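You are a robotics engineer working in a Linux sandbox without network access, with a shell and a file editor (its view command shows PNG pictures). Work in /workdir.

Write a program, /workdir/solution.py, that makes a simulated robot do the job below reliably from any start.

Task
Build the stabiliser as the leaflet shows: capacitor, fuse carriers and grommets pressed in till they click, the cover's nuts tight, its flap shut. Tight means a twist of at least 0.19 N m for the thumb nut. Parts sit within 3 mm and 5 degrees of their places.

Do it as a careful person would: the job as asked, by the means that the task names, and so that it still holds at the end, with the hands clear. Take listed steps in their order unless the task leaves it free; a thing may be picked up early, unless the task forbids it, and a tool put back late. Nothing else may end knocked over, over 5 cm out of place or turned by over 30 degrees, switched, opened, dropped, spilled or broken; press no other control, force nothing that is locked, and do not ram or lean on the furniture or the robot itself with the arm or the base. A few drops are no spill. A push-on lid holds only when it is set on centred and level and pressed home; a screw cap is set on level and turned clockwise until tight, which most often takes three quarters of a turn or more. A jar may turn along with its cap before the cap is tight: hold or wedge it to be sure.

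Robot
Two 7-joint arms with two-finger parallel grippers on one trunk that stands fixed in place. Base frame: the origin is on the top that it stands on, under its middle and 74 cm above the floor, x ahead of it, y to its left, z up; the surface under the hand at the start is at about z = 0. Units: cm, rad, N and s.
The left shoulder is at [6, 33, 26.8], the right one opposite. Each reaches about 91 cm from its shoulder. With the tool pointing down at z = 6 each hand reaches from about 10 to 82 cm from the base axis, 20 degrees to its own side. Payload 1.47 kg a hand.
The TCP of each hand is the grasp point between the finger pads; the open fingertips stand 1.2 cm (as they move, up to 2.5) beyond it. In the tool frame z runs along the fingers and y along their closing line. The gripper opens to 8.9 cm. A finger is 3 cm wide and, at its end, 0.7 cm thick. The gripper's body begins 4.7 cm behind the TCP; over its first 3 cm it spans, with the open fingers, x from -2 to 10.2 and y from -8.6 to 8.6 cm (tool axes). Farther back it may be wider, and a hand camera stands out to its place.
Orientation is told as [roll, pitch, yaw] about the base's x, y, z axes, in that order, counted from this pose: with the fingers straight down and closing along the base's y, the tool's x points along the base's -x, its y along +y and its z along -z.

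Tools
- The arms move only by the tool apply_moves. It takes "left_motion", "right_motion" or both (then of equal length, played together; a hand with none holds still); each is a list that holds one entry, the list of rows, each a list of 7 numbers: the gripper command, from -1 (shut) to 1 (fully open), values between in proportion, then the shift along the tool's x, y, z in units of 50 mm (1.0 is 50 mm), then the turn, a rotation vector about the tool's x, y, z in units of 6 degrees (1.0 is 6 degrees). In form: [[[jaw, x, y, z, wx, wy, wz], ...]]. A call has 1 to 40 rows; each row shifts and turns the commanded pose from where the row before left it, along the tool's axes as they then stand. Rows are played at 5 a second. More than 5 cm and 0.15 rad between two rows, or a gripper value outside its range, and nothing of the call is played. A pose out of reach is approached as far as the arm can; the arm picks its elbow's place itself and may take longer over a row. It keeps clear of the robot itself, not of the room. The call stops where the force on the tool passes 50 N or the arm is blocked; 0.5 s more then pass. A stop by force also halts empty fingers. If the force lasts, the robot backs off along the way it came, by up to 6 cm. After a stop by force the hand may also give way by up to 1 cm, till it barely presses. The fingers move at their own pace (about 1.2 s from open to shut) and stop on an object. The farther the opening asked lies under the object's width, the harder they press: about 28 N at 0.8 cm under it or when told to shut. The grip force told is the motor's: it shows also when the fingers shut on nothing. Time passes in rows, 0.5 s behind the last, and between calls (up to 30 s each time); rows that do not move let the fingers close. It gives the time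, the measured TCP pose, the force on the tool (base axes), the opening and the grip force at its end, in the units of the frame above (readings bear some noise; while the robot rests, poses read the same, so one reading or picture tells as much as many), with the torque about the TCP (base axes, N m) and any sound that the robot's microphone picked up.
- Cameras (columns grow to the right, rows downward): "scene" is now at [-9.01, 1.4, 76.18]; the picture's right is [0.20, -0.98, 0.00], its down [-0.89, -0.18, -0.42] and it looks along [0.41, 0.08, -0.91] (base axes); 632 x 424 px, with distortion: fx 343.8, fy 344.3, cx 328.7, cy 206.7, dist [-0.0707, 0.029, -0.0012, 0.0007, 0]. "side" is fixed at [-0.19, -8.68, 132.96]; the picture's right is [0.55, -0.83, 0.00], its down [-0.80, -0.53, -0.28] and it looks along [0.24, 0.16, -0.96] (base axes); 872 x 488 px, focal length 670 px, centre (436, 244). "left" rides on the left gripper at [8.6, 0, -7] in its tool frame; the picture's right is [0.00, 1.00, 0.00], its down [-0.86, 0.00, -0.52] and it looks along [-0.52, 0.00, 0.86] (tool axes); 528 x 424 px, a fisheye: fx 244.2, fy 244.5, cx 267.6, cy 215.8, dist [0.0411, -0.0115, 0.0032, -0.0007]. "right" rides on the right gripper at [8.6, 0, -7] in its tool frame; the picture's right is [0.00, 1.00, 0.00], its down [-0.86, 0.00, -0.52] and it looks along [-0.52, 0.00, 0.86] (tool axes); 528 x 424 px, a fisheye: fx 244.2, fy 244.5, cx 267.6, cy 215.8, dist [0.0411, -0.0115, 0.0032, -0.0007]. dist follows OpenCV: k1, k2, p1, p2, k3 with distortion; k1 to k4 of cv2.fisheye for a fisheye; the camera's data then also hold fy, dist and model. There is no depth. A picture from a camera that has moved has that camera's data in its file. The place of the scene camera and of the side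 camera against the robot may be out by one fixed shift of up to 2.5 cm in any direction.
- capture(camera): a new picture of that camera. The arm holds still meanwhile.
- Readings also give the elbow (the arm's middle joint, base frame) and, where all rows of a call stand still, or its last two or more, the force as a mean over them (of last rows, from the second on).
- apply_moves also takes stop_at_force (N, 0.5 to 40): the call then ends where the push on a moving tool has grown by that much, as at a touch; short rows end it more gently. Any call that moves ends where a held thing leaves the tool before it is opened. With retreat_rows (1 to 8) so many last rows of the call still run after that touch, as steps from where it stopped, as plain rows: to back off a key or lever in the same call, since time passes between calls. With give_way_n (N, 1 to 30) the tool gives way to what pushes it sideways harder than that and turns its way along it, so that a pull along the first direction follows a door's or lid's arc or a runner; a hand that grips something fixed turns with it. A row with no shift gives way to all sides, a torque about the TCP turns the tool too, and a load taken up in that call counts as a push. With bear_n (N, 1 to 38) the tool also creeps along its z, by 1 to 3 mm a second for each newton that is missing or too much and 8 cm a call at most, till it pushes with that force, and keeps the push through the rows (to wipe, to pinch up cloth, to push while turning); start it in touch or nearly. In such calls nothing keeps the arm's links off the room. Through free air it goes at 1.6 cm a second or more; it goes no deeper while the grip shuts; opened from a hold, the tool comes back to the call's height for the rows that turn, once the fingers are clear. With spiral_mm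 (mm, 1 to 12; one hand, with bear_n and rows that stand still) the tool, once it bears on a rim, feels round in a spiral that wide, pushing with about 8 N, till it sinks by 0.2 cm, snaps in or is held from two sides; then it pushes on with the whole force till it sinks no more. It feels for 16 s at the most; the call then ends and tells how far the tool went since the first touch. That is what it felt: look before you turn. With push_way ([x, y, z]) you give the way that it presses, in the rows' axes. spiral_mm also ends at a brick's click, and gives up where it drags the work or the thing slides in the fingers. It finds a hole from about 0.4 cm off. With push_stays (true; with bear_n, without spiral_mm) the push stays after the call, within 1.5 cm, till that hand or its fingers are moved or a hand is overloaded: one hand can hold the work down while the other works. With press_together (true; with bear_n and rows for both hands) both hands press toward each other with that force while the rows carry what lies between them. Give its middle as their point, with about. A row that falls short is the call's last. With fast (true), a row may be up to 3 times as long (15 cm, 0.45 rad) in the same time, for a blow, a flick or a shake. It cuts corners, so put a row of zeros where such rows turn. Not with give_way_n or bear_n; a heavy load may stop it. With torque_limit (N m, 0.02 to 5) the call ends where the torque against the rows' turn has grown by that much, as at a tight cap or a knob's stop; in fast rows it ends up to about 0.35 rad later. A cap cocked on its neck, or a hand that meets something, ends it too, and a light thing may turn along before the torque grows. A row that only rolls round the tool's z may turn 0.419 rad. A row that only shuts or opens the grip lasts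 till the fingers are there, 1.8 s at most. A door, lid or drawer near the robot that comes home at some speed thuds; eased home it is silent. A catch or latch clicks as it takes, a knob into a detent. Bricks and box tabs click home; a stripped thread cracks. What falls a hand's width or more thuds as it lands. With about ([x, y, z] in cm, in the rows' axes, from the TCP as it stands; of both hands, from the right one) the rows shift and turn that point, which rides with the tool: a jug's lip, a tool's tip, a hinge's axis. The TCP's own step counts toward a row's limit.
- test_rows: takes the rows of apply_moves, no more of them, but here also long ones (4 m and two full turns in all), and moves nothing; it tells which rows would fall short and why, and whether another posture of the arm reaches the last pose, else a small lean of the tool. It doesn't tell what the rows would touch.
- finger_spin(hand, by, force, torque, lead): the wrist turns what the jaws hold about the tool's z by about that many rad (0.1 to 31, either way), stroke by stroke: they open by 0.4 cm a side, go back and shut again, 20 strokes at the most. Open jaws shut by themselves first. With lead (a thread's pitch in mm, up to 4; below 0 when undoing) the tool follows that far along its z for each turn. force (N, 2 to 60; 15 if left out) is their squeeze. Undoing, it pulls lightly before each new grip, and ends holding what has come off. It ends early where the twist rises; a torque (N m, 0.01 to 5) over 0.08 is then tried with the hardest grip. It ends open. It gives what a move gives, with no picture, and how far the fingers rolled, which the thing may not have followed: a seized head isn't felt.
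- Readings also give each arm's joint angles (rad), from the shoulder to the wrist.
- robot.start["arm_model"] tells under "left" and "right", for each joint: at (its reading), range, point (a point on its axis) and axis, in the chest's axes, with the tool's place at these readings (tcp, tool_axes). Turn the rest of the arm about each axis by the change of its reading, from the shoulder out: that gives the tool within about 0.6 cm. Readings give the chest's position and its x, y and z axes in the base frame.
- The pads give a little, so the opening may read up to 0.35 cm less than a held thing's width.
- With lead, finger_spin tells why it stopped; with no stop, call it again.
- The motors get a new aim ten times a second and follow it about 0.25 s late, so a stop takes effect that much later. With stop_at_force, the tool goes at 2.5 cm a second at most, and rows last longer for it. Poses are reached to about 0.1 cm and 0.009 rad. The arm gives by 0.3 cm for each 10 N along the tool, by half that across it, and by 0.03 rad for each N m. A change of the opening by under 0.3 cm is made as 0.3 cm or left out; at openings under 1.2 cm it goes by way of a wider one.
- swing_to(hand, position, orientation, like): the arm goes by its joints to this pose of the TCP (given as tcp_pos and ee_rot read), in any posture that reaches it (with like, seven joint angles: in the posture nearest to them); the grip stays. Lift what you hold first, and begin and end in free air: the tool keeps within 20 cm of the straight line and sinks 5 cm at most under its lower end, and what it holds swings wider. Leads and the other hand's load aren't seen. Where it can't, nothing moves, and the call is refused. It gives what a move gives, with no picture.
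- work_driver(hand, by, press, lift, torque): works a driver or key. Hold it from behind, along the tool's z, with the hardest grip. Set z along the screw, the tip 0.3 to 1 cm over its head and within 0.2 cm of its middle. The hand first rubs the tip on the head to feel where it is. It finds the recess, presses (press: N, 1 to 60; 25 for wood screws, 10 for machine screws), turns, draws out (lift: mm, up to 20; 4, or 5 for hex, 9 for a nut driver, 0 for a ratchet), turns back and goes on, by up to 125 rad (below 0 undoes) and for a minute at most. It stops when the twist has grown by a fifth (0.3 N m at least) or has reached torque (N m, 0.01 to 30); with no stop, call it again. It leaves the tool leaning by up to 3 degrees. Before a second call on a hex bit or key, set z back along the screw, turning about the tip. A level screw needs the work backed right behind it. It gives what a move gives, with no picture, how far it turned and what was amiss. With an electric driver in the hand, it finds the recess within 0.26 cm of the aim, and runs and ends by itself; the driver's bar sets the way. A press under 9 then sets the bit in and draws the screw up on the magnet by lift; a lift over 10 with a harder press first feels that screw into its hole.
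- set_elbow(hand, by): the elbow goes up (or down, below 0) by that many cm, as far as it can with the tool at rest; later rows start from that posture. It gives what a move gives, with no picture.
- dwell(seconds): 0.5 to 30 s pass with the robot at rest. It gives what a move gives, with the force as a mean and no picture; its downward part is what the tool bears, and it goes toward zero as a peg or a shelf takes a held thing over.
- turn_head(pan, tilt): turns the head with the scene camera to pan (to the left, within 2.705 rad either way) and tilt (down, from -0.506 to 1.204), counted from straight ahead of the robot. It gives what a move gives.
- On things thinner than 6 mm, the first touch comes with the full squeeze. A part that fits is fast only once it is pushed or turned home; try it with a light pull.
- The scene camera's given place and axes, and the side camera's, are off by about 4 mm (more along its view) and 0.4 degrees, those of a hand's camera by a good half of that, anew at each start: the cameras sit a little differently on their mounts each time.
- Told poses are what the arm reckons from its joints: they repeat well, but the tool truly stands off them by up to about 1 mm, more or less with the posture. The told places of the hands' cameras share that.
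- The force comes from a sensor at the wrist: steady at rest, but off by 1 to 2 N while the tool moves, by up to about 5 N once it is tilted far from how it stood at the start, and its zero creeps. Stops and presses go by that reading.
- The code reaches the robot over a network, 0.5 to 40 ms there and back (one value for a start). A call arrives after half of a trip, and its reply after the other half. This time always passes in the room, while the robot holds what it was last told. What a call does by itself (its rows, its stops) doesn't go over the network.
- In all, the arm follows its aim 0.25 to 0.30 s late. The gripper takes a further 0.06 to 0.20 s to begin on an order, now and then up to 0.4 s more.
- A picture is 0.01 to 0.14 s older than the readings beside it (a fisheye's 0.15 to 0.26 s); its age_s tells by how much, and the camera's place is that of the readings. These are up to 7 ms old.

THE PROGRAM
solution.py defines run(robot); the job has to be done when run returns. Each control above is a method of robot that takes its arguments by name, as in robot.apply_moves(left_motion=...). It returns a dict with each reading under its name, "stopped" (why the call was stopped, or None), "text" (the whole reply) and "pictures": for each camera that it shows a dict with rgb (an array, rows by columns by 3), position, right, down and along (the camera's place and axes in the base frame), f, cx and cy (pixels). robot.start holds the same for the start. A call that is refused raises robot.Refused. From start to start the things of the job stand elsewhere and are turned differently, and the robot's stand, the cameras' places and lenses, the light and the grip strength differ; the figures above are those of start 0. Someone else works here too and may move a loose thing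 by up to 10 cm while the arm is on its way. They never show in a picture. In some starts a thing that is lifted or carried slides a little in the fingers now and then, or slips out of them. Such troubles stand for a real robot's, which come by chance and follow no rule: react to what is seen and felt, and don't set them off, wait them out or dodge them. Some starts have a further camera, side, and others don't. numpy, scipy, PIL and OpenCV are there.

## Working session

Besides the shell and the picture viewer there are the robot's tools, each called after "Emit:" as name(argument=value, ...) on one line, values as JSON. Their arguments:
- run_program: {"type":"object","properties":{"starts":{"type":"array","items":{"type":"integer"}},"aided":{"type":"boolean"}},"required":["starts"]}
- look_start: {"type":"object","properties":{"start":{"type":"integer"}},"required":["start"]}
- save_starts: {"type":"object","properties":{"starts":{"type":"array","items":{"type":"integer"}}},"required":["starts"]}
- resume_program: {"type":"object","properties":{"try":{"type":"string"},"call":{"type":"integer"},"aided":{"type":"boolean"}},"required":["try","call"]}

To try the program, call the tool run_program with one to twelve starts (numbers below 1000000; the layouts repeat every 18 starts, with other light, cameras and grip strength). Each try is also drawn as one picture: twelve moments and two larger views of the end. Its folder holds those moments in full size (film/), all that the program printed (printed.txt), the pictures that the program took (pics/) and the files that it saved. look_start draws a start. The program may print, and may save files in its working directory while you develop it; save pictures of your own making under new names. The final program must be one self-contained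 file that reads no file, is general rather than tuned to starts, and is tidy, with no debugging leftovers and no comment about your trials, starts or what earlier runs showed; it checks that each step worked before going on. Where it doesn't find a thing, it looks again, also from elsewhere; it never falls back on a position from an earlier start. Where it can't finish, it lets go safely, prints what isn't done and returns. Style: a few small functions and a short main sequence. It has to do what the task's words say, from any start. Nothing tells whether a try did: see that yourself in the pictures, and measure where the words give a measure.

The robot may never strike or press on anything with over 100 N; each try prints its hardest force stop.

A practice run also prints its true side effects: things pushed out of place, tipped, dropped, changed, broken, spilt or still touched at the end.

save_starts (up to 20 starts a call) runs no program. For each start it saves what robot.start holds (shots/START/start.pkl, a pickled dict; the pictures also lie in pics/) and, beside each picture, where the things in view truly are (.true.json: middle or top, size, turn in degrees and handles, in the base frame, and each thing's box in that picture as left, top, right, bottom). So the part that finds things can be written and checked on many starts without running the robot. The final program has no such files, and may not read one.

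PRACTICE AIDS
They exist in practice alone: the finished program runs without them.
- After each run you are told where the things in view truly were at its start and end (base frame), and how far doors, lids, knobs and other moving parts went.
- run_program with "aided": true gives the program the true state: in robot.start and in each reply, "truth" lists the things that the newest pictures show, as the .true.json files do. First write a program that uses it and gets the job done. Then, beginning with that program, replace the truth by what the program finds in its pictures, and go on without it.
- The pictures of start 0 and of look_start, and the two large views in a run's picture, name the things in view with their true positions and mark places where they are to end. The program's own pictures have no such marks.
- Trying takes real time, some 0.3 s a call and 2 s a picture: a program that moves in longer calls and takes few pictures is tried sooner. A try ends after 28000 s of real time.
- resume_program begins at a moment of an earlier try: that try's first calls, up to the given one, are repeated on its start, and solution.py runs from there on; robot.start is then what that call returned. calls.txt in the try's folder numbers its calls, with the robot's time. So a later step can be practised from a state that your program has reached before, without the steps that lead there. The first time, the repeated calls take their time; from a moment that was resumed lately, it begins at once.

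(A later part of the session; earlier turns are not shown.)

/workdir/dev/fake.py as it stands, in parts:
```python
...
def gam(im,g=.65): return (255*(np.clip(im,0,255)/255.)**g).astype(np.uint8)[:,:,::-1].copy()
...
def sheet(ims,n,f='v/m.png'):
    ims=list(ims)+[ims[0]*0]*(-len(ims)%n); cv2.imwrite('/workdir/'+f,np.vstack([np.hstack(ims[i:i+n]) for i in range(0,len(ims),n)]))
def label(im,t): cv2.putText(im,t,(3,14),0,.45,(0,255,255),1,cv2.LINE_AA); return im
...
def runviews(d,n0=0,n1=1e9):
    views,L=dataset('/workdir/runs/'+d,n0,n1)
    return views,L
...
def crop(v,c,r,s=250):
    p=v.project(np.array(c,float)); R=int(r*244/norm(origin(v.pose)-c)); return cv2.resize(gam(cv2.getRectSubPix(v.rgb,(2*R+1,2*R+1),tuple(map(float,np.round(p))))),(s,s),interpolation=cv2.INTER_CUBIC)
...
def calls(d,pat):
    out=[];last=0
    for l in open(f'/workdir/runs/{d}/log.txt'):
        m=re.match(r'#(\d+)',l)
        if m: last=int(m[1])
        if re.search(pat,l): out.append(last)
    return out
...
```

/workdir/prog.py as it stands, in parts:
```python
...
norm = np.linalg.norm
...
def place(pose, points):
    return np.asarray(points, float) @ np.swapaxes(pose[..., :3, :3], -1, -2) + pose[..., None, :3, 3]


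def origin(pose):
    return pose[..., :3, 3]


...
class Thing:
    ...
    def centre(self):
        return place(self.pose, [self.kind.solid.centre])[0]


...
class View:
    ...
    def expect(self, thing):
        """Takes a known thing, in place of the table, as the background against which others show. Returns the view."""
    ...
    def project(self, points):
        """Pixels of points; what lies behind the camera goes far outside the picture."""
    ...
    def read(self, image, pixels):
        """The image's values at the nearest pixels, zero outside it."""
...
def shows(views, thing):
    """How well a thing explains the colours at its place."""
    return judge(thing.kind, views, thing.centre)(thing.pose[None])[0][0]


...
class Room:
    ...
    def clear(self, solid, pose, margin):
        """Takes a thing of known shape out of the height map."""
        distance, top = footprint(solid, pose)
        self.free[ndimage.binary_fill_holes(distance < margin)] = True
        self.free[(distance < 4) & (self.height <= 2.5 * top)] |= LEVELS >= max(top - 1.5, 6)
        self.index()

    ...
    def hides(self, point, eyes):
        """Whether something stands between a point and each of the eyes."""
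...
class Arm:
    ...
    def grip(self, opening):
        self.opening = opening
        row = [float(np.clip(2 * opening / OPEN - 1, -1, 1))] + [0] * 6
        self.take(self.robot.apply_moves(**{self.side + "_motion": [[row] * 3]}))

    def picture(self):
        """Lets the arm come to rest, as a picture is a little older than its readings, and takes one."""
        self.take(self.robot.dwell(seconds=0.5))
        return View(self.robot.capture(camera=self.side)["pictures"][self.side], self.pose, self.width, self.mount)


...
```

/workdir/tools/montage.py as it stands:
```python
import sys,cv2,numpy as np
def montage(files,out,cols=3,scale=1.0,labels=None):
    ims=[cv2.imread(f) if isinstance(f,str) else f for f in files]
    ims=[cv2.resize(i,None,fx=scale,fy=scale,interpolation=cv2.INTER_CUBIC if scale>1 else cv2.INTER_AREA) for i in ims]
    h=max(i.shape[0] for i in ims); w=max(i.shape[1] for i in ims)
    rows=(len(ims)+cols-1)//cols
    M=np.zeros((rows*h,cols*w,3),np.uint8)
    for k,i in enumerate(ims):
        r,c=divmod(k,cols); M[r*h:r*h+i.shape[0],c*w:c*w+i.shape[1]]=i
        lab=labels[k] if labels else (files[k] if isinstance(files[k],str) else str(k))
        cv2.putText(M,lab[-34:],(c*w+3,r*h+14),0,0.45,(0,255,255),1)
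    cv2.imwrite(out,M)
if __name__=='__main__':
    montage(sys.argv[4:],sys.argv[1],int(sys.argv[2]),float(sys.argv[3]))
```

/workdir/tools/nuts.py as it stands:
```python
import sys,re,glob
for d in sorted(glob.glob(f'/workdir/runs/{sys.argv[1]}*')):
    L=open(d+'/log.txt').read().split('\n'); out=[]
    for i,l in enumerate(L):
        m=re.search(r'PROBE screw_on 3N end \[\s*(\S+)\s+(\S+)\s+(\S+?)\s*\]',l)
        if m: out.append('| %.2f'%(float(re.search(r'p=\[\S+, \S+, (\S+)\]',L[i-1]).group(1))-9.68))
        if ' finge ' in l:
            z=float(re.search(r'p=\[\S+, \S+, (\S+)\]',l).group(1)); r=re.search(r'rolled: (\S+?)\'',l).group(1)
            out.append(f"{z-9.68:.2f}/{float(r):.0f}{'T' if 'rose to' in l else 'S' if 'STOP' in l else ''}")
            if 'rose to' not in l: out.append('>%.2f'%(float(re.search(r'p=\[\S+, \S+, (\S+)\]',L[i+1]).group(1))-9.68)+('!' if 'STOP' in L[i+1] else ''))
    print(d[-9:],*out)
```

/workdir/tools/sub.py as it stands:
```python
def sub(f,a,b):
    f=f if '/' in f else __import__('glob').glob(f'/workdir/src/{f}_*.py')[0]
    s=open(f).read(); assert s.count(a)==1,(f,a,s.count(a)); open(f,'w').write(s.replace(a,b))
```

Emit:
run_program(starts=[2006,2007,2008,2009,2010,2011,2012,2013,2015], aided=true)

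```text
start 2006: the program ran to its end; ended at 1580 s after 649 calls; force stops 0; side effects: none; picture: runs/033_start2006/film.png
truly, at the start (base frame, cm): stabiliser case middle [24.3, 1.1, 4.1], turned -10.0 degrees; painted cover middle [54.9, -40.2, 2.1], turned 47.0 degrees; capacitor middle [13.5, -11.7, 2.3], turned -85.0 degrees; fuse carrier middle [36.3, 14.0, 1.0], turned 9.0 degrees; fuse carrier middle [34.7, -13.2, 1.0], turned 13.0 degrees; cable grommet middle [29.0, 14.9, 1.2], turned 129.0 degrees; cable grommet middle [43.0, 30.3, 1.2], turned -134.0 degrees; thumb nut middle [43.4, -15.1, 0.7], turned 150.0 degrees; thumb nut middle [58.0, -33.2, 0.7], turned -171.0 degrees; leaflet middle [60.5, 10.9, 13.3], turned -92.0 degrees; stripper plate middle [35.6, 40.0, 0.5], turned -90.0 degrees; punch holder middle [45.1, 45.0, 2.8], turned -90.0 degrees; fuse flap middle [54.4, -46.6, 4.4], turned to 114.1 degrees (shut 0.0, open 110.0); die plate middle [26.6, 40.0, 0.7], turned -90.0 degrees
truly, at the end (base frame, cm): stabiliser case middle [32.3, 1.1, 4.1], turned -11.0 degrees; painted cover middle [32.4, 1.1, 8.0], turned -101.0 degrees; capacitor middle [39.2, 1.2, 3.1], turned -59.0 degrees; fuse carrier middle [26.3, 2.3, 4.1], turned 169.0 degrees; fuse carrier middle [30.2, 1.4, 4.2], turned 169.0 degrees; cable grommet middle [37.3, -4.8, 4.5], turned 169.0 degrees; cable grommet middle [32.8, -3.9, 4.5], turned 169.0 degrees; thumb nut middle [22.9, 2.9, 7.6], turned 148.0 degrees; thumb nut middle [41.7, -0.7, 7.6], turned 8.0 degrees
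truly, parts that move: fuse flap turns from 0 (shut) to 110 (open) degrees: 114.1 at the start, -0 to 115 on the way, -0 at the end

start 2007: the program ran to its end; ended at 1350 s after 575 calls; force stops 0; side effects: none; picture: runs/033_start2007/film.png
truly, at the start (base frame, cm): stabiliser case middle [24.0, -0.1, 4.1], turned -118.0 degrees; painted cover middle [46.9, -41.6, 2.1], turned -85.0 degrees; capacitor middle [21.1, 17.0, 2.3], turned -44.0 degrees; fuse carrier middle [34.8, 8.5, 1.8], turned 18.0 degrees; fuse carrier middle [36.8, 3.4, 1.0], turned -170.0 degrees; cable grommet middle [25.1, 24.0, 1.2], turned 86.0 degrees; cable grommet middle [46.7, -1.3, 1.2], turned 34.0 degrees; thumb nut middle [44.5, -40.2, 0.7], turned 142.0 degrees; thumb nut middle [39.5, -12.5, 0.7], turned -146.0 degrees; fuse flap middle [42.5, -36.9, 4.4], turned to 115.0 degrees (shut 0.0, open 110.0); leaflet middle [67.1, 4.8, 13.3], turned -93.0 degrees; stripper plate middle [35.6, 40.0, 0.5], turned -90.0 degrees; punch holder middle [45.1, 45.0, 2.8], turned -90.0 degrees; die plate middle [26.6, 40.0, 0.7], turned -90.0 degrees
truly, at the end (base frame, cm): stabiliser case middle [24.0, -0.1, 4.1], turned -117.0 degrees; painted cover middle [24.0, -0.1, 8.0], turned 153.0 degrees; capacitor middle [22.1, -6.8, 3.1], turned 169.0 degrees; fuse carrier middle [26.8, 5.3, 4.2], turned 63.0 degrees; fuse carrier middle [25.0, 1.8, 4.1], turned -117.0 degrees; cable grommet middle [19.1, 0.9, 4.5], turned 62.0 degrees; cable grommet middle [16.9, -3.2, 4.5], turned 63.0 degrees; thumb nut middle [19.6, -8.6, 7.6], turned 178.0 degrees; thumb nut middle [28.5, 8.4, 7.6], turned -61.0 degrees
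truly, parts that move: fuse flap turns from 0 (shut) to 110 (open) degrees: 115 at the start, -0 to 115 on the way, -0 at the end

start 2008: the program ran to its end; ended at 1076 s after 405 calls; force stops 0; side effects: none; picture: runs/033_start2008/film.png
truly, at the start (base frame, cm): stabiliser case middle [22.4, -5.9, 4.1], turned 42.0 degrees; painted cover middle [25.7, -40.5, 3.1], turned -123.0 degrees; capacitor middle [24.0, 15.6, 2.3], turned -36.0 degrees; fuse carrier middle [47.8, -14.5, 1.0], turned 102.0 degrees; fuse carrier middle [44.2, -18.7, 1.0], turned -138.0 degrees; cable grommet middle [43.2, -11.9, 1.2], turned -1.0 degrees; cable grommet middle [37.6, 21.4, 1.2], turned 109.0 degrees; thumb nut middle [43.9, -27.9, 0.7], turned 108.0 degrees; thumb nut middle [38.0, -10.2, 0.7], turned 167.0 degrees; leaflet middle [64.1, -11.7, 13.3], turned -88.0 degrees; fuse flap middle [25.0, -33.9, 4.7], turned to 115.0 degrees (shut 0.0, open 110.0); stripper plate middle [35.6, 30.0, 0.5], turned -90.0 degrees; punch holder middle [45.1, 35.0, 2.8], turned -90.0 degrees; die plate middle [26.6, 30.0, 0.7], turned -90.0 degrees
truly, at the end (base frame, cm): stabiliser case middle [26.2, -5.6, 4.1], turned 87.0 degrees; painted cover middle [26.2, -5.5, 8.0], turned -4.0 degrees; capacitor middle [25.2, 1.3, 3.1], turned -33.0 degrees; fuse carrier middle [25.9, -11.7, 4.1], turned -93.0 degrees; fuse carrier middle [26.0, -7.7, 4.1], turned -93.0 degrees; cable grommet middle [31.4, 0.1, 4.5], turned 86.0 degrees; cable grommet middle [31.1, -4.5, 4.5], turned 87.0 degrees; thumb nut middle [26.7, 4.0, 7.6], turned 79.0 degrees; thumb nut middle [25.6, -15.2, 7.6], turned 137.0 degrees
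truly, parts that move: fuse flap turns from 0 (shut) to 110 (open) degrees: 115 at the start, -0 to 115 on the way, -0 at the end

start 2009: the program ran to its end; ended at 1071 s after 417 calls; force stops 0; side effects: none; picture: runs/033_start2009/film.png
truly, at the start (base frame, cm): stabiliser case middle [31.9, 8.6, 4.1], turned 81.0 degrees; painted cover middle [35.9, -38.8, 3.1], turned 47.0 degrees; capacitor middle [19.8, 14.4, 2.3], turned 110.0 degrees; fuse carrier middle [21.1, -8.0, 1.0], turned -175.0 degrees; fuse carrier middle [30.7, -8.5, 1.0], turned -2.0 degrees; cable grommet middle [16.1, 4.3, 1.2], turned 103.0 degrees; cable grommet middle [17.9, -0.1, 1.2], turned 138.0 degrees; thumb nut middle [44.0, -10.8, 0.7], turned 22.0 degrees; thumb nut middle [43.1, -19.7, 0.7], turned -7.0 degrees; leaflet middle [59.2, 3.8, 13.3], turned -88.0 degrees; stripper plate middle [35.6, 40.0, 0.5], turned -90.0 degrees; punch holder middle [45.1, 45.0, 2.8], turned -90.0 degrees; die plate middle [26.6, 40.0, 0.7], turned -90.0 degrees; fuse flap middle [35.3, -45.4, 4.8], turned to 115.0 degrees (shut 0.0, open 110.0)
truly, at the end (base frame, cm): stabiliser case middle [31.8, 8.5, 4.1], turned 102.0 degrees; painted cover middle [31.8, 8.5, 8.0], turned 12.0 degrees; capacitor middle [29.0, 14.8, 3.1], turned 112.0 degrees; fuse carrier middle [32.4, 6.4, 4.1], turned -78.0 degrees; fuse carrier middle [33.2, 2.5, 4.1], turned 102.0 degrees; cable grommet middle [36.3, 10.9, 4.5], turned 102.0 degrees; cable grommet middle [35.3, 15.4, 4.5], turned 102.0 degrees; thumb nut middle [29.8, 17.9, 7.6], turned 34.0 degrees; thumb nut middle [33.9, -0.9, 7.6], turned 2.0 degrees
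truly, parts that move: fuse flap turns from 0 (shut) to 110 (open) degrees: 115 at the start, -0 to 115 on the way, -0 at the end

start 2010: the program ran to its end; ended at 1001 s after 359 calls; force stops 0; side effects: none; picture: runs/033_start2010/film.png
truly, at the start (base frame, cm): stabiliser case middle [32.5, 6.6, 4.1], turned -97.0 degrees; painted cover middle [31.1, -32.6, 3.3], turned 102.0 degrees; capacitor middle [42.2, 1.5, 2.3], turned -19.0 degrees; fuse carrier middle [40.5, 24.5, 1.0], turned -108.0 degrees; fuse carrier middle [51.3, 22.3, 1.0], turned -16.0 degrees; cable grommet middle [32.6, -8.4, 1.2], turned -80.0 degrees; cable grommet middle [18.9, 14.4, 1.2], turned 131.0 degrees; thumb nut middle [47.8, 5.0, 0.7], turned 32.0 degrees; thumb nut middle [41.2, -13.1, 0.7], turned 99.0 degrees; punch holder middle [45.1, 45.0, 2.8], turned -90.0 degrees; stripper plate middle [35.6, 40.0, 0.5], turned -90.0 degrees; die plate middle [26.6, 40.0, 0.7], turned -90.0 degrees; fuse flap middle [36.0, -36.1, 6.1], turned to 109.9 degrees (shut 0.0, open 110.0); leaflet middle [66.8, 6.2, 13.3], turned -86.0 degrees
truly, at the end (base frame, cm): stabiliser case middle [32.4, 6.6, 4.1], turned -97.0 degrees; painted cover middle [32.4, 6.5, 8.0], turned 173.0 degrees; capacitor middle [33.0, -0.4, 3.1], turned 25.0 degrees; fuse carrier middle [32.7, 8.6, 4.1], turned 83.0 degrees; fuse carrier middle [33.2, 12.6, 4.1], turned 83.0 degrees; cable grommet middle [27.4, 5.7, 4.5], turned -97.0 degrees; cable grommet middle [26.9, 1.2, 4.5], turned -97.0 degrees; thumb nut middle [31.3, -3.0, 7.6], turned 17.0 degrees; thumb nut middle [33.5, 16.1, 7.6], turned 175.0 degrees
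truly, parts that move: fuse flap turns from 0 (shut) to 110 (open) degrees: 109.9 at the start, -0 to 113.7 on the way, -0 at the end

start 2011: the program ran to its end; ended at 1155 s after 440 calls; force stops 0; side effects: none; picture: runs/033_start2011/film.png
truly, at the start (base frame, cm): stabiliser case middle [19.2, 6.7, 4.1], turned 103.0 degrees; painted cover middle [26.4, -24.0, 3.2], turned 1.0 degrees; capacitor middle [28.4, 29.9, 2.3], turned 170.0 degrees; fuse carrier middle [34.9, -11.2, 1.0], turned -160.0 degrees; fuse carrier middle [38.3, -3.2, 1.0], turned 19.0 degrees; cable grommet middle [23.8, 29.2, 1.2], turned 14.0 degrees; cable grommet middle [30.3, 37.7, 1.2], turned 75.0 degrees; thumb nut middle [36.9, 7.8, 0.7], turned -29.0 degrees; thumb nut middle [43.1, -42.6, 0.7], turned 124.0 degrees; leaflet middle [58.7, 4.4, 13.3], turned -93.0 degrees; punch holder middle [40.1, 50.0, 2.8], turned -90.0 degrees; stripper plate middle [30.6, 45.0, 0.5], turned -90.0 degrees; fuse flap middle [21.6, -27.9, 5.8], turned to 110.7 degrees (shut 0.0, open 110.0); die plate middle [21.6, 45.0, 0.7], turned -90.0 degrees
truly, at the end (base frame, cm): stabiliser case middle [23.2, 10.7, 4.1], turned 103.0 degrees; painted cover middle [23.1, 10.8, 8.0], turned 13.0 degrees; capacitor middle [20.2, 17.0, 3.1], turned -114.0 degrees; fuse carrier middle [23.7, 8.7, 4.2], turned -77.0 degrees; fuse carrier middle [24.6, 4.8, 4.2], turned 103.0 degrees; cable grommet middle [26.5, 17.6, 4.5], turned -77.0 degrees; cable grommet middle [27.6, 13.2, 4.5], turned 104.0 degrees; thumb nut middle [25.4, 1.3, 7.6], turned -58.0 degrees; thumb nut middle [21.0, 20.0, 7.6], turned -119.0 degrees
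truly, parts that move: fuse flap turns from 0 (shut) to 110 (open) degrees: 110.7 at the start, -0 to 114.9 on the way, -0 at the end

start 2012: the program ran to its end; ended at 1287 s after 524 calls; force stops 0; side effects: none; picture: runs/033_start2012/film.png
truly, at the start (base frame, cm): stabiliser case middle [20.3, -11.1, 4.1], turned 4.0 degrees; painted cover middle [33.1, -38.1, 2.9], turned 92.0 degrees; capacitor middle [37.3, 5.8, 2.3], turned -100.0 degrees; fuse carrier middle [45.0, 32.5, 1.0], turned 46.0 degrees; fuse carrier middle [16.7, 10.1, 1.0], turned 13.0 degrees; cable grommet middle [25.7, 9.5, 1.2], turned 164.0 degrees; cable grommet middle [32.4, 5.1, 1.2], turned 140.0 degrees; thumb nut middle [49.2, -26.1, 0.7], turned -33.0 degrees; thumb nut middle [43.6, -10.6, 0.7], turned -23.0 degrees; leaflet middle [60.7, -1.5, 13.3], turned -92.0 degrees; fuse flap middle [37.3, -43.3, 4.4], turned to 115.0 degrees (shut 0.0, open 110.0); stripper plate middle [35.6, 40.0, 0.5], turned -90.0 degrees; die plate middle [26.6, 40.0, 0.7], turned -90.0 degrees; punch holder middle [45.1, 45.0, 2.8], turned -90.0 degrees
truly, at the end (base frame, cm): stabiliser case middle [24.4, -7.2, 4.1], turned 3.0 degrees; painted cover middle [24.4, -7.2, 8.0], turned -87.0 degrees; capacitor middle [31.1, -5.4, 3.1], turned -99.0 degrees; fuse carrier middle [18.3, -7.5, 4.1], turned -177.0 degrees; fuse carrier middle [22.3, -7.3, 4.1], turned 3.0 degrees; cable grommet middle [30.6, -11.7, 4.5], turned -177.0 degrees; cable grommet middle [26.0, -12.0, 4.5], turned -177.0 degrees; thumb nut middle [33.9, -6.7, 7.6], turned -50.0 degrees; thumb nut middle [14.8, -7.8, 7.6], turned 52.0 degrees
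truly, parts that move: fuse flap turns from 0 (shut) to 110 (open) degrees: 115 at the start, -0 to 115 on the way, -0 at the end

start 2013: the program ran to its end; ended at 1058 s after 377 calls; force stops 0; side effects: none; picture: runs/033_start2013/film.png
truly, at the start (base frame, cm): stabiliser case middle [24.1, 0.0, 4.1], turned -89.0 degrees; painted cover middle [37.3, -28.5, 2.5], turned -108.0 degrees; capacitor middle [35.4, 9.2, 2.3], turned 113.0 degrees; fuse carrier middle [38.5, 30.8, 1.0], turned -109.0 degrees; fuse carrier middle [36.4, 18.9, 1.0], turned -136.0 degrees; cable grommet middle [17.9, 16.3, 1.2], turned 76.0 degrees; cable grommet middle [10.5, -3.0, 1.2], turned 143.0 degrees; thumb nut middle [43.3, 1.7, 0.7], turned 75.0 degrees; thumb nut middle [46.6, -15.9, 0.7], turned 74.0 degrees; fuse flap middle [35.1, -22.4, 4.9], turned to 115.0 degrees (shut 0.0, open 110.0); leaflet middle [61.4, -8.0, 13.3], turned -90.0 degrees; stripper plate middle [35.6, 40.0, 0.5], turned -90.0 degrees; die plate middle [26.6, 40.0, 0.7], turned -90.0 degrees; punch holder middle [45.1, 45.0, 2.8], turned -90.0 degrees
truly, at the end (base frame, cm): stabiliser case middle [24.0, 0.1, 4.1], turned -90.0 degrees; painted cover middle [24.0, 0.1, 8.0], turned -180.0 degrees; capacitor middle [25.5, -6.7, 3.1], turned -164.0 degrees; fuse carrier middle [24.1, 2.2, 4.1], turned -90.0 degrees; fuse carrier middle [24.0, 6.2, 4.1], turned -90.0 degrees; cable grommet middle [19.2, -6.0, 4.5], turned 90.0 degrees; cable grommet middle [19.2, -1.4, 4.5], turned 91.0 degrees; thumb nut middle [24.0, 9.7, 7.6], turned 77.0 degrees; thumb nut middle [24.1, -9.5, 7.6], turned 32.0 degrees
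truly, parts that move: fuse flap turns from 0 (shut) to 110 (open) degrees: 115 at the start, -0 to 115 on the way, -0 at the end

start 2015: the program ran to its end; ended at 1327 s after 514 calls; force stops 0; side effects: none; picture: runs/033_start2015/film.png
truly, at the start (base frame, cm): stabiliser case middle [34.8, -12.6, 4.1], turned -92.0 degrees; painted cover middle [31.2, -44.5, 2.8], turned 108.0 degrees; capacitor middle [25.8, 3.3, 2.3], turned 39.0 degrees; fuse carrier middle [25.1, -9.4, 1.0], turned -43.0 degrees; fuse carrier middle [3.9, 23.9, 1.0], turned 90.0 degrees; cable grommet middle [11.9, 0.9, 1.2], turned 128.0 degrees; cable grommet middle [35.4, 5.3, 1.2], turned -49.0 degrees; thumb nut middle [0.8, -18.7, 0.7], turned 101.0 degrees; thumb nut middle [28.8, -39.0, 0.7], turned 162.0 degrees; leaflet middle [56.1, 0.9, 13.3], turned -96.0 degrees; fuse flap middle [36.7, -48.3, 4.4], turned to 115.0 degrees (shut 0.0, open 110.0)
truly, at the end (base frame, cm): stabiliser case middle [34.8, -12.6, 4.1], turned -92.0 degrees; painted cover middle [34.9, -12.6, 8.0], turned 178.0 degrees; capacitor middle [36.0, -19.5, 3.1], turned -78.0 degrees; fuse carrier middle [34.9, -10.5, 4.1], turned -92.0 degrees; fuse carrier middle [35.1, -6.5, 4.1], turned 88.0 degrees; cable grommet middle [29.9, -13.9, 4.5], turned -92.0 degrees; cable grommet middle [29.7, -18.5, 4.5], turned -92.0 degrees; thumb nut middle [35.1, -3.0, 7.6], turned -25.0 degrees; thumb nut middle [34.5, -22.2, 7.6], turned -179.0 degrees
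truly, parts that move: fuse flap turns from 0 (shut) to 110 (open) degrees: 115 at the start, -0 to 115 on the way, -0 at the end
```

```bash
cd /workdir; cp -r src /tmp/src_033; tools/lg 033 900 | grep -E "####|!|MOVE|REF|LEANT|push" | cut -c1-600; python tools/nuts.py 033 | grep -E "S|!"
```

```text
#### 033_start2006
press_in capacitor call 4;MOVE;o 1.39 b0.12 +
press_in fuse carrier call 173;!the fuse carrier has moved<pick;incase none;o 0.97 b0.62 +
screw_on thumb nut call 375;!the part slipped<take;incase none;o 1.26 b1.24 s0.56 +
screw_on thumb nut call 488;!the part slipped<take;incase none;!the thumb nut has moved<pick;o 1.15 b0.60 +
#### 033_start2007
press_in fuse carrier call 121;!the part slipped<take;incase none;!the fuse carrier has moved<pick x2;incase none;o 0.61 +
press_in grommet call 336;!the fingers missed the grommet<pick;incase none;o 2.69 x0.95 +
put_on cover call 452;!nw x2;o 0.09 +
#### 033_start2008
press_in capacitor call 4;MOVE;o 1.33 b0.13 +
#### 033_start2009
press_in capacitor call 4;MOVE;o 0.17 +
press_in fuse carrier call 133;o 0.66 +;push
put_on cover call 247;!the fingers met something<pick;o -0.01 +
#### 033_start2010
#### 033_start2011
press_in capacitor call 4;MOVE;o 0.47 +
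press_in fuse carrier call 175;!the fingers missed the fuse carrier<pick;incase none;o 0.50 +
#### 033_start2012
press_in capacitor call 4;MOVE;o 1.36 b1.33 s0.14 +
press_in fuse carrier call 178;REF it found no way there; no x8;!nw;REF it found no way there; no x8;!nw;o 1.12 b0.67 +
press_in grommet call 269;!the fingers missed the grommet<pick;incase [6.09 2.63 6.76];!NoWay no arm can get there<first_of;snatch 3.5;!the grommet has moved<pick;o 1.54 +
#### 033_start2013
press_in grommet call 173;REF it found no way there; no x2;o 1.53 +
#### 033_start2015
press_in fuse carrier call 89;!the part slipped<take;incase none;o 0.58 +;push
press_in fuse carrier call 208;!NoWay no arm can get there<first_of;snatch 8.7;!the fingers missed the fuse carrier<pick;incase none;o 0.74 +
screw_on thumb nut call 394;!nw;o 0.57 +
shut_flap  call 501;!nw x4;== END call 514;
```

```bash
cd /workdir && grep -n -E "INCASE|ground|has moved|missed" runs/033_start2012/log.txt | cut -c1-200; grep -n -B3 -E "has moved" runs/033_start2007/log.txt runs/033_start2006/log.txt | grep -v -E "dwell" | cut -c1-190; tools/py - <<'E'
from fake import *
d='033_start2012'
n=[c for c in calls(d,r'INCASE \[')][0]
views,L=runviews(d,n-4,n+12)
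ims=[]
for v in views[:3]:
    c=place(v.unit,[[6.09,2.63,6.76]])[0]; ims.append(label(crop(v,c,7,330),f'{v.n} {v.caller}'))
sheet(ims,3)
E
```

```text
424:  TROUBLE Trouble the fingers missed the grommet < ['pick', 'fetch', 'press_in']
476:  match [0.3s] grommet n=2 c=[24.06 -3.8   6.42] up=[-0.8   0.49  0.34] q=0.29 s=[61, 56] ground
477:  match [0.3s] grommet n=2 c=[20.39 -8.85  4.3 ] up=[-0.17  0.41  0.9 ] q=0.08 s=[11, 6] ground
478:  match [0.3s] grommet n=2 c=[22.55 -3.64  7.46] up=[-0.78  0.43 -0.45] q=0.19 s=[16, 10] ground
479:  match [0.3s] grommet n=2 c=[24.44 -3.42  6.33] up=[0.49 0.11 0.87] q=0.29 s=[55, 48] ground
480:  match [0.2s] grommet n=2 c=[30.51 -4.19  6.81] up=[0.72 0.48 0.49] q=0.31 s=[42, 37] ground
481:  match [0.2s] grommet n=2 c=[30.31 -4.21  6.76] up=[ 0.33 -0.5   0.8 ] q=0.43 s=[41, 36] ground
482:  search_case [3.0s] INCASE [30.31 -4.21  6.76] local [6.09 2.63 6.76] truth [26.1, -12.0, 4.5] yaw -176.0 tilt 0
489:  TROUBLE Trouble the grommet has moved < ['pick', 'fetch', 'press_in']
runs/033_start2007/log.txt-331-#219 swing r t=405.1 p=[37.41, 2.36, 9.72] F=[-0.3, -0.1, -0.3] w=0.0 dq=0.01 q=[ 0.28  0.23  0.25  2.38  1.4   0.88 -2.47]   
runs/033_start2007/log.txt-333-#221 capture right (369s)
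runs/033_start2007/log.txt:334:  TROUBLE Trouble the fuse carrier has moved < ['pick', 'fetch', 'press_in']
--
runs/033_start2007/log.txt-397-#264 swing r t=482.7 p=[37.41, 2.33, 9.67] F=[-0.6, 0.1, -0.2] w=0.0 dq=0.01 q=[ 0.27  0.23  0.26  2.38  1.41  0.87 -2.46]   
runs/033_start2007/log.txt-399-#266 capture right (444s)
runs/033_start2007/log.txt:400:  TROUBLE Trouble the fuse carrier has moved < ['pick', 'fetch', 'press_in']
--
runs/033_start2006/log.txt-281-#200 swing r t=378.6 p=[19.32, -11.85, 9.7] F=[-0.1, 0.1, 0.6] w=1.28 dq=0.01 q=[-0.65  0.48  1.22  2.44  0.13  1.32 -2.5 ]   
runs/033_start2006/log.txt-283-#202 capture right (345s)
runs/033_start2006/log.txt:284:  TROUBLE Trouble the fuse carrier has moved < ['pick', 'fetch', 'press_in']
--
runs/033_start2006/log.txt-837-#551 swing r t=1218.7 p=[51.42, -12.78, 10.08] F=[-0.2, -0.2, 0.8] w=0.0 dq=0.02 q=[-0.1   0.21  0.33  2.33  1.28  0.66 -2.22]   
runs/033_start2006/log.txt-839-#553 capture right (1425s)
runs/033_start2006/log.txt:840:  TROUBLE Trouble the thumb nut has moved < ['pick', 'fetch', 'screw_on']
```

View /workdir/v/m.png

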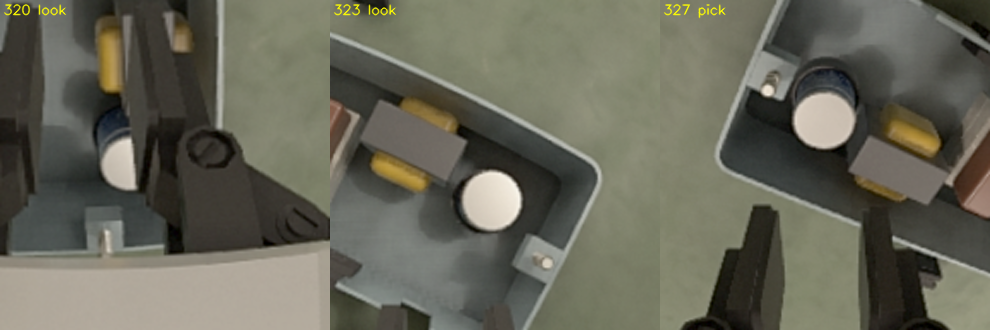

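```bash
cd /workdir && tools/py - <<'E'
from fake import *
ims=[]
for d,n in (('033_start2007',221),('033_start2007',266),('033_start2006',202),('033_start2006',553)):
    v=runviews(d,n,n)[0][0]
    ims.append(label(cv2.resize(gam(v.rgb*(0.6+0.4*v.clear[...,None]))[60:400,90:440],(300,290)),f'{d[-4:]} {n}'))
    print(n,[(t['name'],t['centre'],t['tilt']) for t in v.truth if norm(np.array(t['centre'][:2])-v.tool[:2,3])<12 and t['name'] in('fuse carrier','thumb nut')])
sheet(ims,4)
E
grep -B8 "has moved" runs/033_start2007/log.txt runs/033_start2006/log.txt | grep -E "refine|choose" | cut -c1-220
```

```text
221 [('fuse carrier', [36.9, 4.6, 1.0], 90)]
266 [('fuse carrier', [36.9, 4.6, 1.0], 90)]
202 [('fuse carrier', [13.3, -19.0, 1.0], 90)]
553 [('thumb nut', [51.6, -11.7, 0.7], 0)]
runs/033_start2007/log.txt-  refine [0.0s] fuse carrier c=[36.85  4.59  0.97] yaw=72.8 up=[-1.  0. -0.] share=0.65 moved=[-0.03  0.    0.  ] [ 0.  -0.  -1.6] truth [36.9, 4.6, 1.0] yaw 171.0 tilt 90
runs/033_start2007/log.txt-  choose [0.7s] 2.9 right w4.6 lean35 cam-0.6 ; 3.0 right w4.6 lean45 cam-0.7 ; 3.5 left w4.6 lean35 cam-0.6 ; 3.8 left w4.6 lean45 cam-0.7 
runs/033_start2007/log.txt-  refine [0.0s] fuse carrier c=[36.84  4.6   0.97] yaw=-24.3 up=[-1.  0.  0.] share=0.63 moved=[-0.01  0.03 -0.  ] [-0.  -0.  -0.5] truth [36.9, 4.6, 1.0] yaw 171.0 tilt 90
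runs/033_start2007/log.txt-  choose [0.9s] 3.1 right w4.6 lean35 cam-0.6 ; 3.2 right w4.6 lean45 cam-0.7 ; 3.5 left w4.6 lean35 cam-0.6 ; 3.8 left w4.6 lean45 cam-0.7 
runs/033_start2006/log.txt-  refine [0.0s] fuse carrier c=[ 17.08 -11.94   0.97] yaw=-115.3 up=[-1. -0. -0.] share=0.71 moved=[-0.08 -0.   -0.  ] [-0.   0.  -1.3] truth [17.0, -11.9, 1.0] yaw 180.0 tilt 90
runs/033_start2006/log.txt-  choose [0.9s] 3.8 right w4.6 lean35 cam-0.6 ; 3.9 left w4.6 lean35 cam-0.6 
runs/033_start2006/log.txt-  refine [0.0s] thumb nut c=[ 51.67 -11.68   0.71] yaw=16.6 up=[ 0. -0.  1.] share=0.86 moved=[-0.07 -0.06  0.  ] [-0.  -0.  -6.5] truth [51.6, -11.7, 0.7] yaw -117.0 tilt 0
runs/033_start2006/log.txt-  refine [0.0s] thumb nut c=[ 51.65 -11.68   0.71] yaw=-103.6 up=[-0.  0. -1.] share=0.55 moved=[-0.08 -0.06  0.  ] [ 0.   0.  -5.7] truth [51.6, -11.7, 0.7] yaw -117.0 tilt 0
runs/033_start2006/log.txt-  choose [23.1s] 6.2 left w2.48 lean30 cam-0.5 [ 16.7  -12.     0.53]; 6.2 right w2.48 lean45 cam0.7 [28.79 20.21  0.53]; 6.5 right w2.48 lean15 cam-0.3 [28.79 20.21  0.53]; 6.6 right w2.48 lea
```

View /workdir/v/m.png

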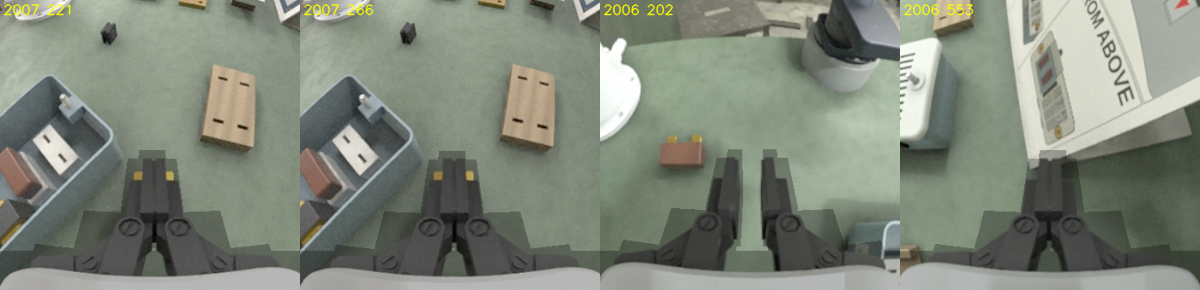

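```bash
cd /workdir && PYTHONPATH=tools python - <<'E'
from sub import sub
sub('h','''    view = arm.picture().expect(room.unit)
    if shows([view], part) < 0.15 and not room.hides(part.centre, origin(view.pose[None]))[0]:
''','''    arm.grip(max(arm.width, width + PLAY))
    view = arm.picture().expect(room.unit)
    in_sight = view.read(view.clear, view.project(part.centre[None])) & ~room.hides(part.centre, origin(view.pose[None]))
    if in_sight[0] and shows([view], part) < 0.15:
''')
E
for r in 033_start2009 032_start1010; do awk '/== STEP put_on/{f=1} f' runs/$r/log.txt | grep -E "refine.*cover|choose|TROUBLE|apply" | head -14 | cut -c1-230; echo; done
```

```text
  refine [0.1s] cover c=[ 35.49 -39.47   4.47] yaw=136.8 up=[ 0.07 -0.06  1.  ] share=0.91 moved=[-0.08  0.2  -0.4 ] [-0.8  2.1  0.7] truth [35.9, -38.8, 3.1] yaw 47.0 tilt 5
  choose [0.6s] 0.6 right w1.08 lean20 cam-0.3 ; 0.8 right w1.08 lean0 cam0.0 ; 0.9 right w1.08 lean20 cam0.3 ; 1.0 right w1.08 lean0 cam0.0 
  refine [0.1s] cover c=[ 35.5  -39.49   4.6 ] yaw=136.8 up=[ 0.07 -0.06  1.  ] share=0.85 moved=[ 0.01 -0.02  0.12] [ 0.2 -0.   0. ] truth [35.9, -38.8, 3.1] yaw 47.0 tilt 5
#258 apply r t=486.3 p=[35.76, -38.1, 10.92] F=[0.5, -0.2, 0.1] w=2.0    
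#259 apply r t=488.8 p=[35.8, -38.2, 6.97] F=[0.3, -0.5, 1.1] w=2.0  {'stop_at_force': 8} STOP stopped in row 9 (right hand): the force on the tool changed by as muc 
  TROUBLE Trouble the fingers met something < ['pick', 'fetch', 'put_on']
#260 apply r t=491.1 p=[35.78, -38.16, 16.04] F=[0.7, -0.5, -0.1] w=2.0    
  refine [0.1s] cover c=[ 32.44 -39.32   4.45] yaw=144.1 up=[ 0.06 -0.07  1.  ] share=0.90 moved=[ 0.02 -0.03 -0.45] [0.1 0.8 1.5] truth [32.8, -38.6, 3.1] yaw 54.0 tilt 5
  choose [0.5s] 0.9 right w1.08 lean20 cam-0.3 ; 1.1 right w1.08 lean0 cam0.0 ; 1.2 right w1.08 lean20 cam0.3 ; 1.3 right w1.08 lean0 cam0.0 
  refine [0.1s] cover c=[ 32.46 -39.39   4.51] yaw=144.0 up=[ 0.06 -0.08  0.99] share=0.89 moved=[ 0.01 -0.07  0.07] [ 0.6 -0.3 -0.1] truth [32.8, -38.6, 3.1] yaw 54.0 tilt 5
#303 apply r t=553.7 p=[32.5, -38.07, 10.9] F=[0.2, -0.5, -0.1] w=2.0    
#304 apply r t=556.4 p=[32.54, -38.04, 5.82] F=[0.1, 0.0, 0.0] w=2.0  {'stop_at_force': 8}  
#305 apply r t=558.1 p=[32.54, -38.04, 5.81] F=[-0.1, 0.1, -0.1] w=1.07    
#306 apply r t=560.1 p=[32.51, -38.11, 12.84] F=[-0.2, -0.5, -2.4] w=1.07    

  refine [0.1s] cover c=[ 46.07 -45.13   3.63] yaw=-67.8 up=[0. 0. 1.] share=0.90 moved=[ 0.17 -0.08 -0.43] [-1.1  3.2  1. ] truth [45.6, -45.4, 2.1] yaw -158.0 tilt 0
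  choose [0.5s] 0.5 right w1.08 lean0 cam0.0 ; 1.1 right w1.08 lean0 cam0.0 ; 1.4 right w1.08 lean20 cam-0.3 ; 2.0 right w1.08 lean33 cam-0.5 
  refine [0.1s] cover c=[ 46.07 -45.14   3.6 ] yaw=-67.7 up=[0. 0. 1.] share=0.90 moved=[-0.   -0.01 -0.04] [-0.1  0.   0. ] truth [45.6, -45.4, 2.1] yaw -158.0 tilt 0
#203 apply r t=391.3 p=[45.73, -46.14, 10.05] F=[0.0, -0.4, 0.3] w=1.99    
#204 apply r t=394.0 p=[45.78, -46.11, 5.0] F=[-0.3, -0.4, 0.5] w=1.99  {'stop_at_force': 8}  
#205 apply r t=395.6 p=[45.78, -46.11, 5.0] F=[0.0, -0.4, 0.4] w=0.0    
#206 apply r t=397.1 p=[45.78, -46.11, 4.99] F=[0.0, -0.2, 0.3] w=2.07    
  TROUBLE Trouble the fingers missed the cover < ['pick', 'fetch', 'put_on']
#207 apply r t=399.9 p=[45.69, -46.12, 16.03] F=[-0.2, -0.3, 0.3] w=2.07    
  refine [0.1s] cover c=[ 54.77 -43.11   3.63] yaw=-64.2 up=[-0.   -0.01  1.  ] share=0.91 moved=[ 0.15 -0.09 -0.52] [ 0.6  3.  -0.1] truth [54.2, -43.5, 2.1] yaw -154.0 tilt 0
  choose [0.5s] 0.9 right w1.08 lean0 cam0.0 ; 1.0 right w1.08 lean0 cam0.0 ; 1.4 right w1.08 lean20 cam-0.3 ; 2.1 right w1.08 lean33 cam-0.5 
  refine [0.1s] cover c=[ 54.75 -43.1    3.64] yaw=-64.2 up=[ 0. -0.  1.] share=0.91 moved=[-0.02  0.01  0.01] [-0.2 -0.4  0. ] truth [54.2, -43.5, 2.1] yaw -154.0 tilt 0
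#249 apply r t=469.4 p=[54.44, -44.11, 10.12] F=[-0.1, -0.3, 0.2] w=2.07    
#250 apply r t=472.1 p=[54.47, -44.05, 5.13] F=[-0.3, -0.4, 0.6] w=2.07  {'stop_at_force': 8}  
```

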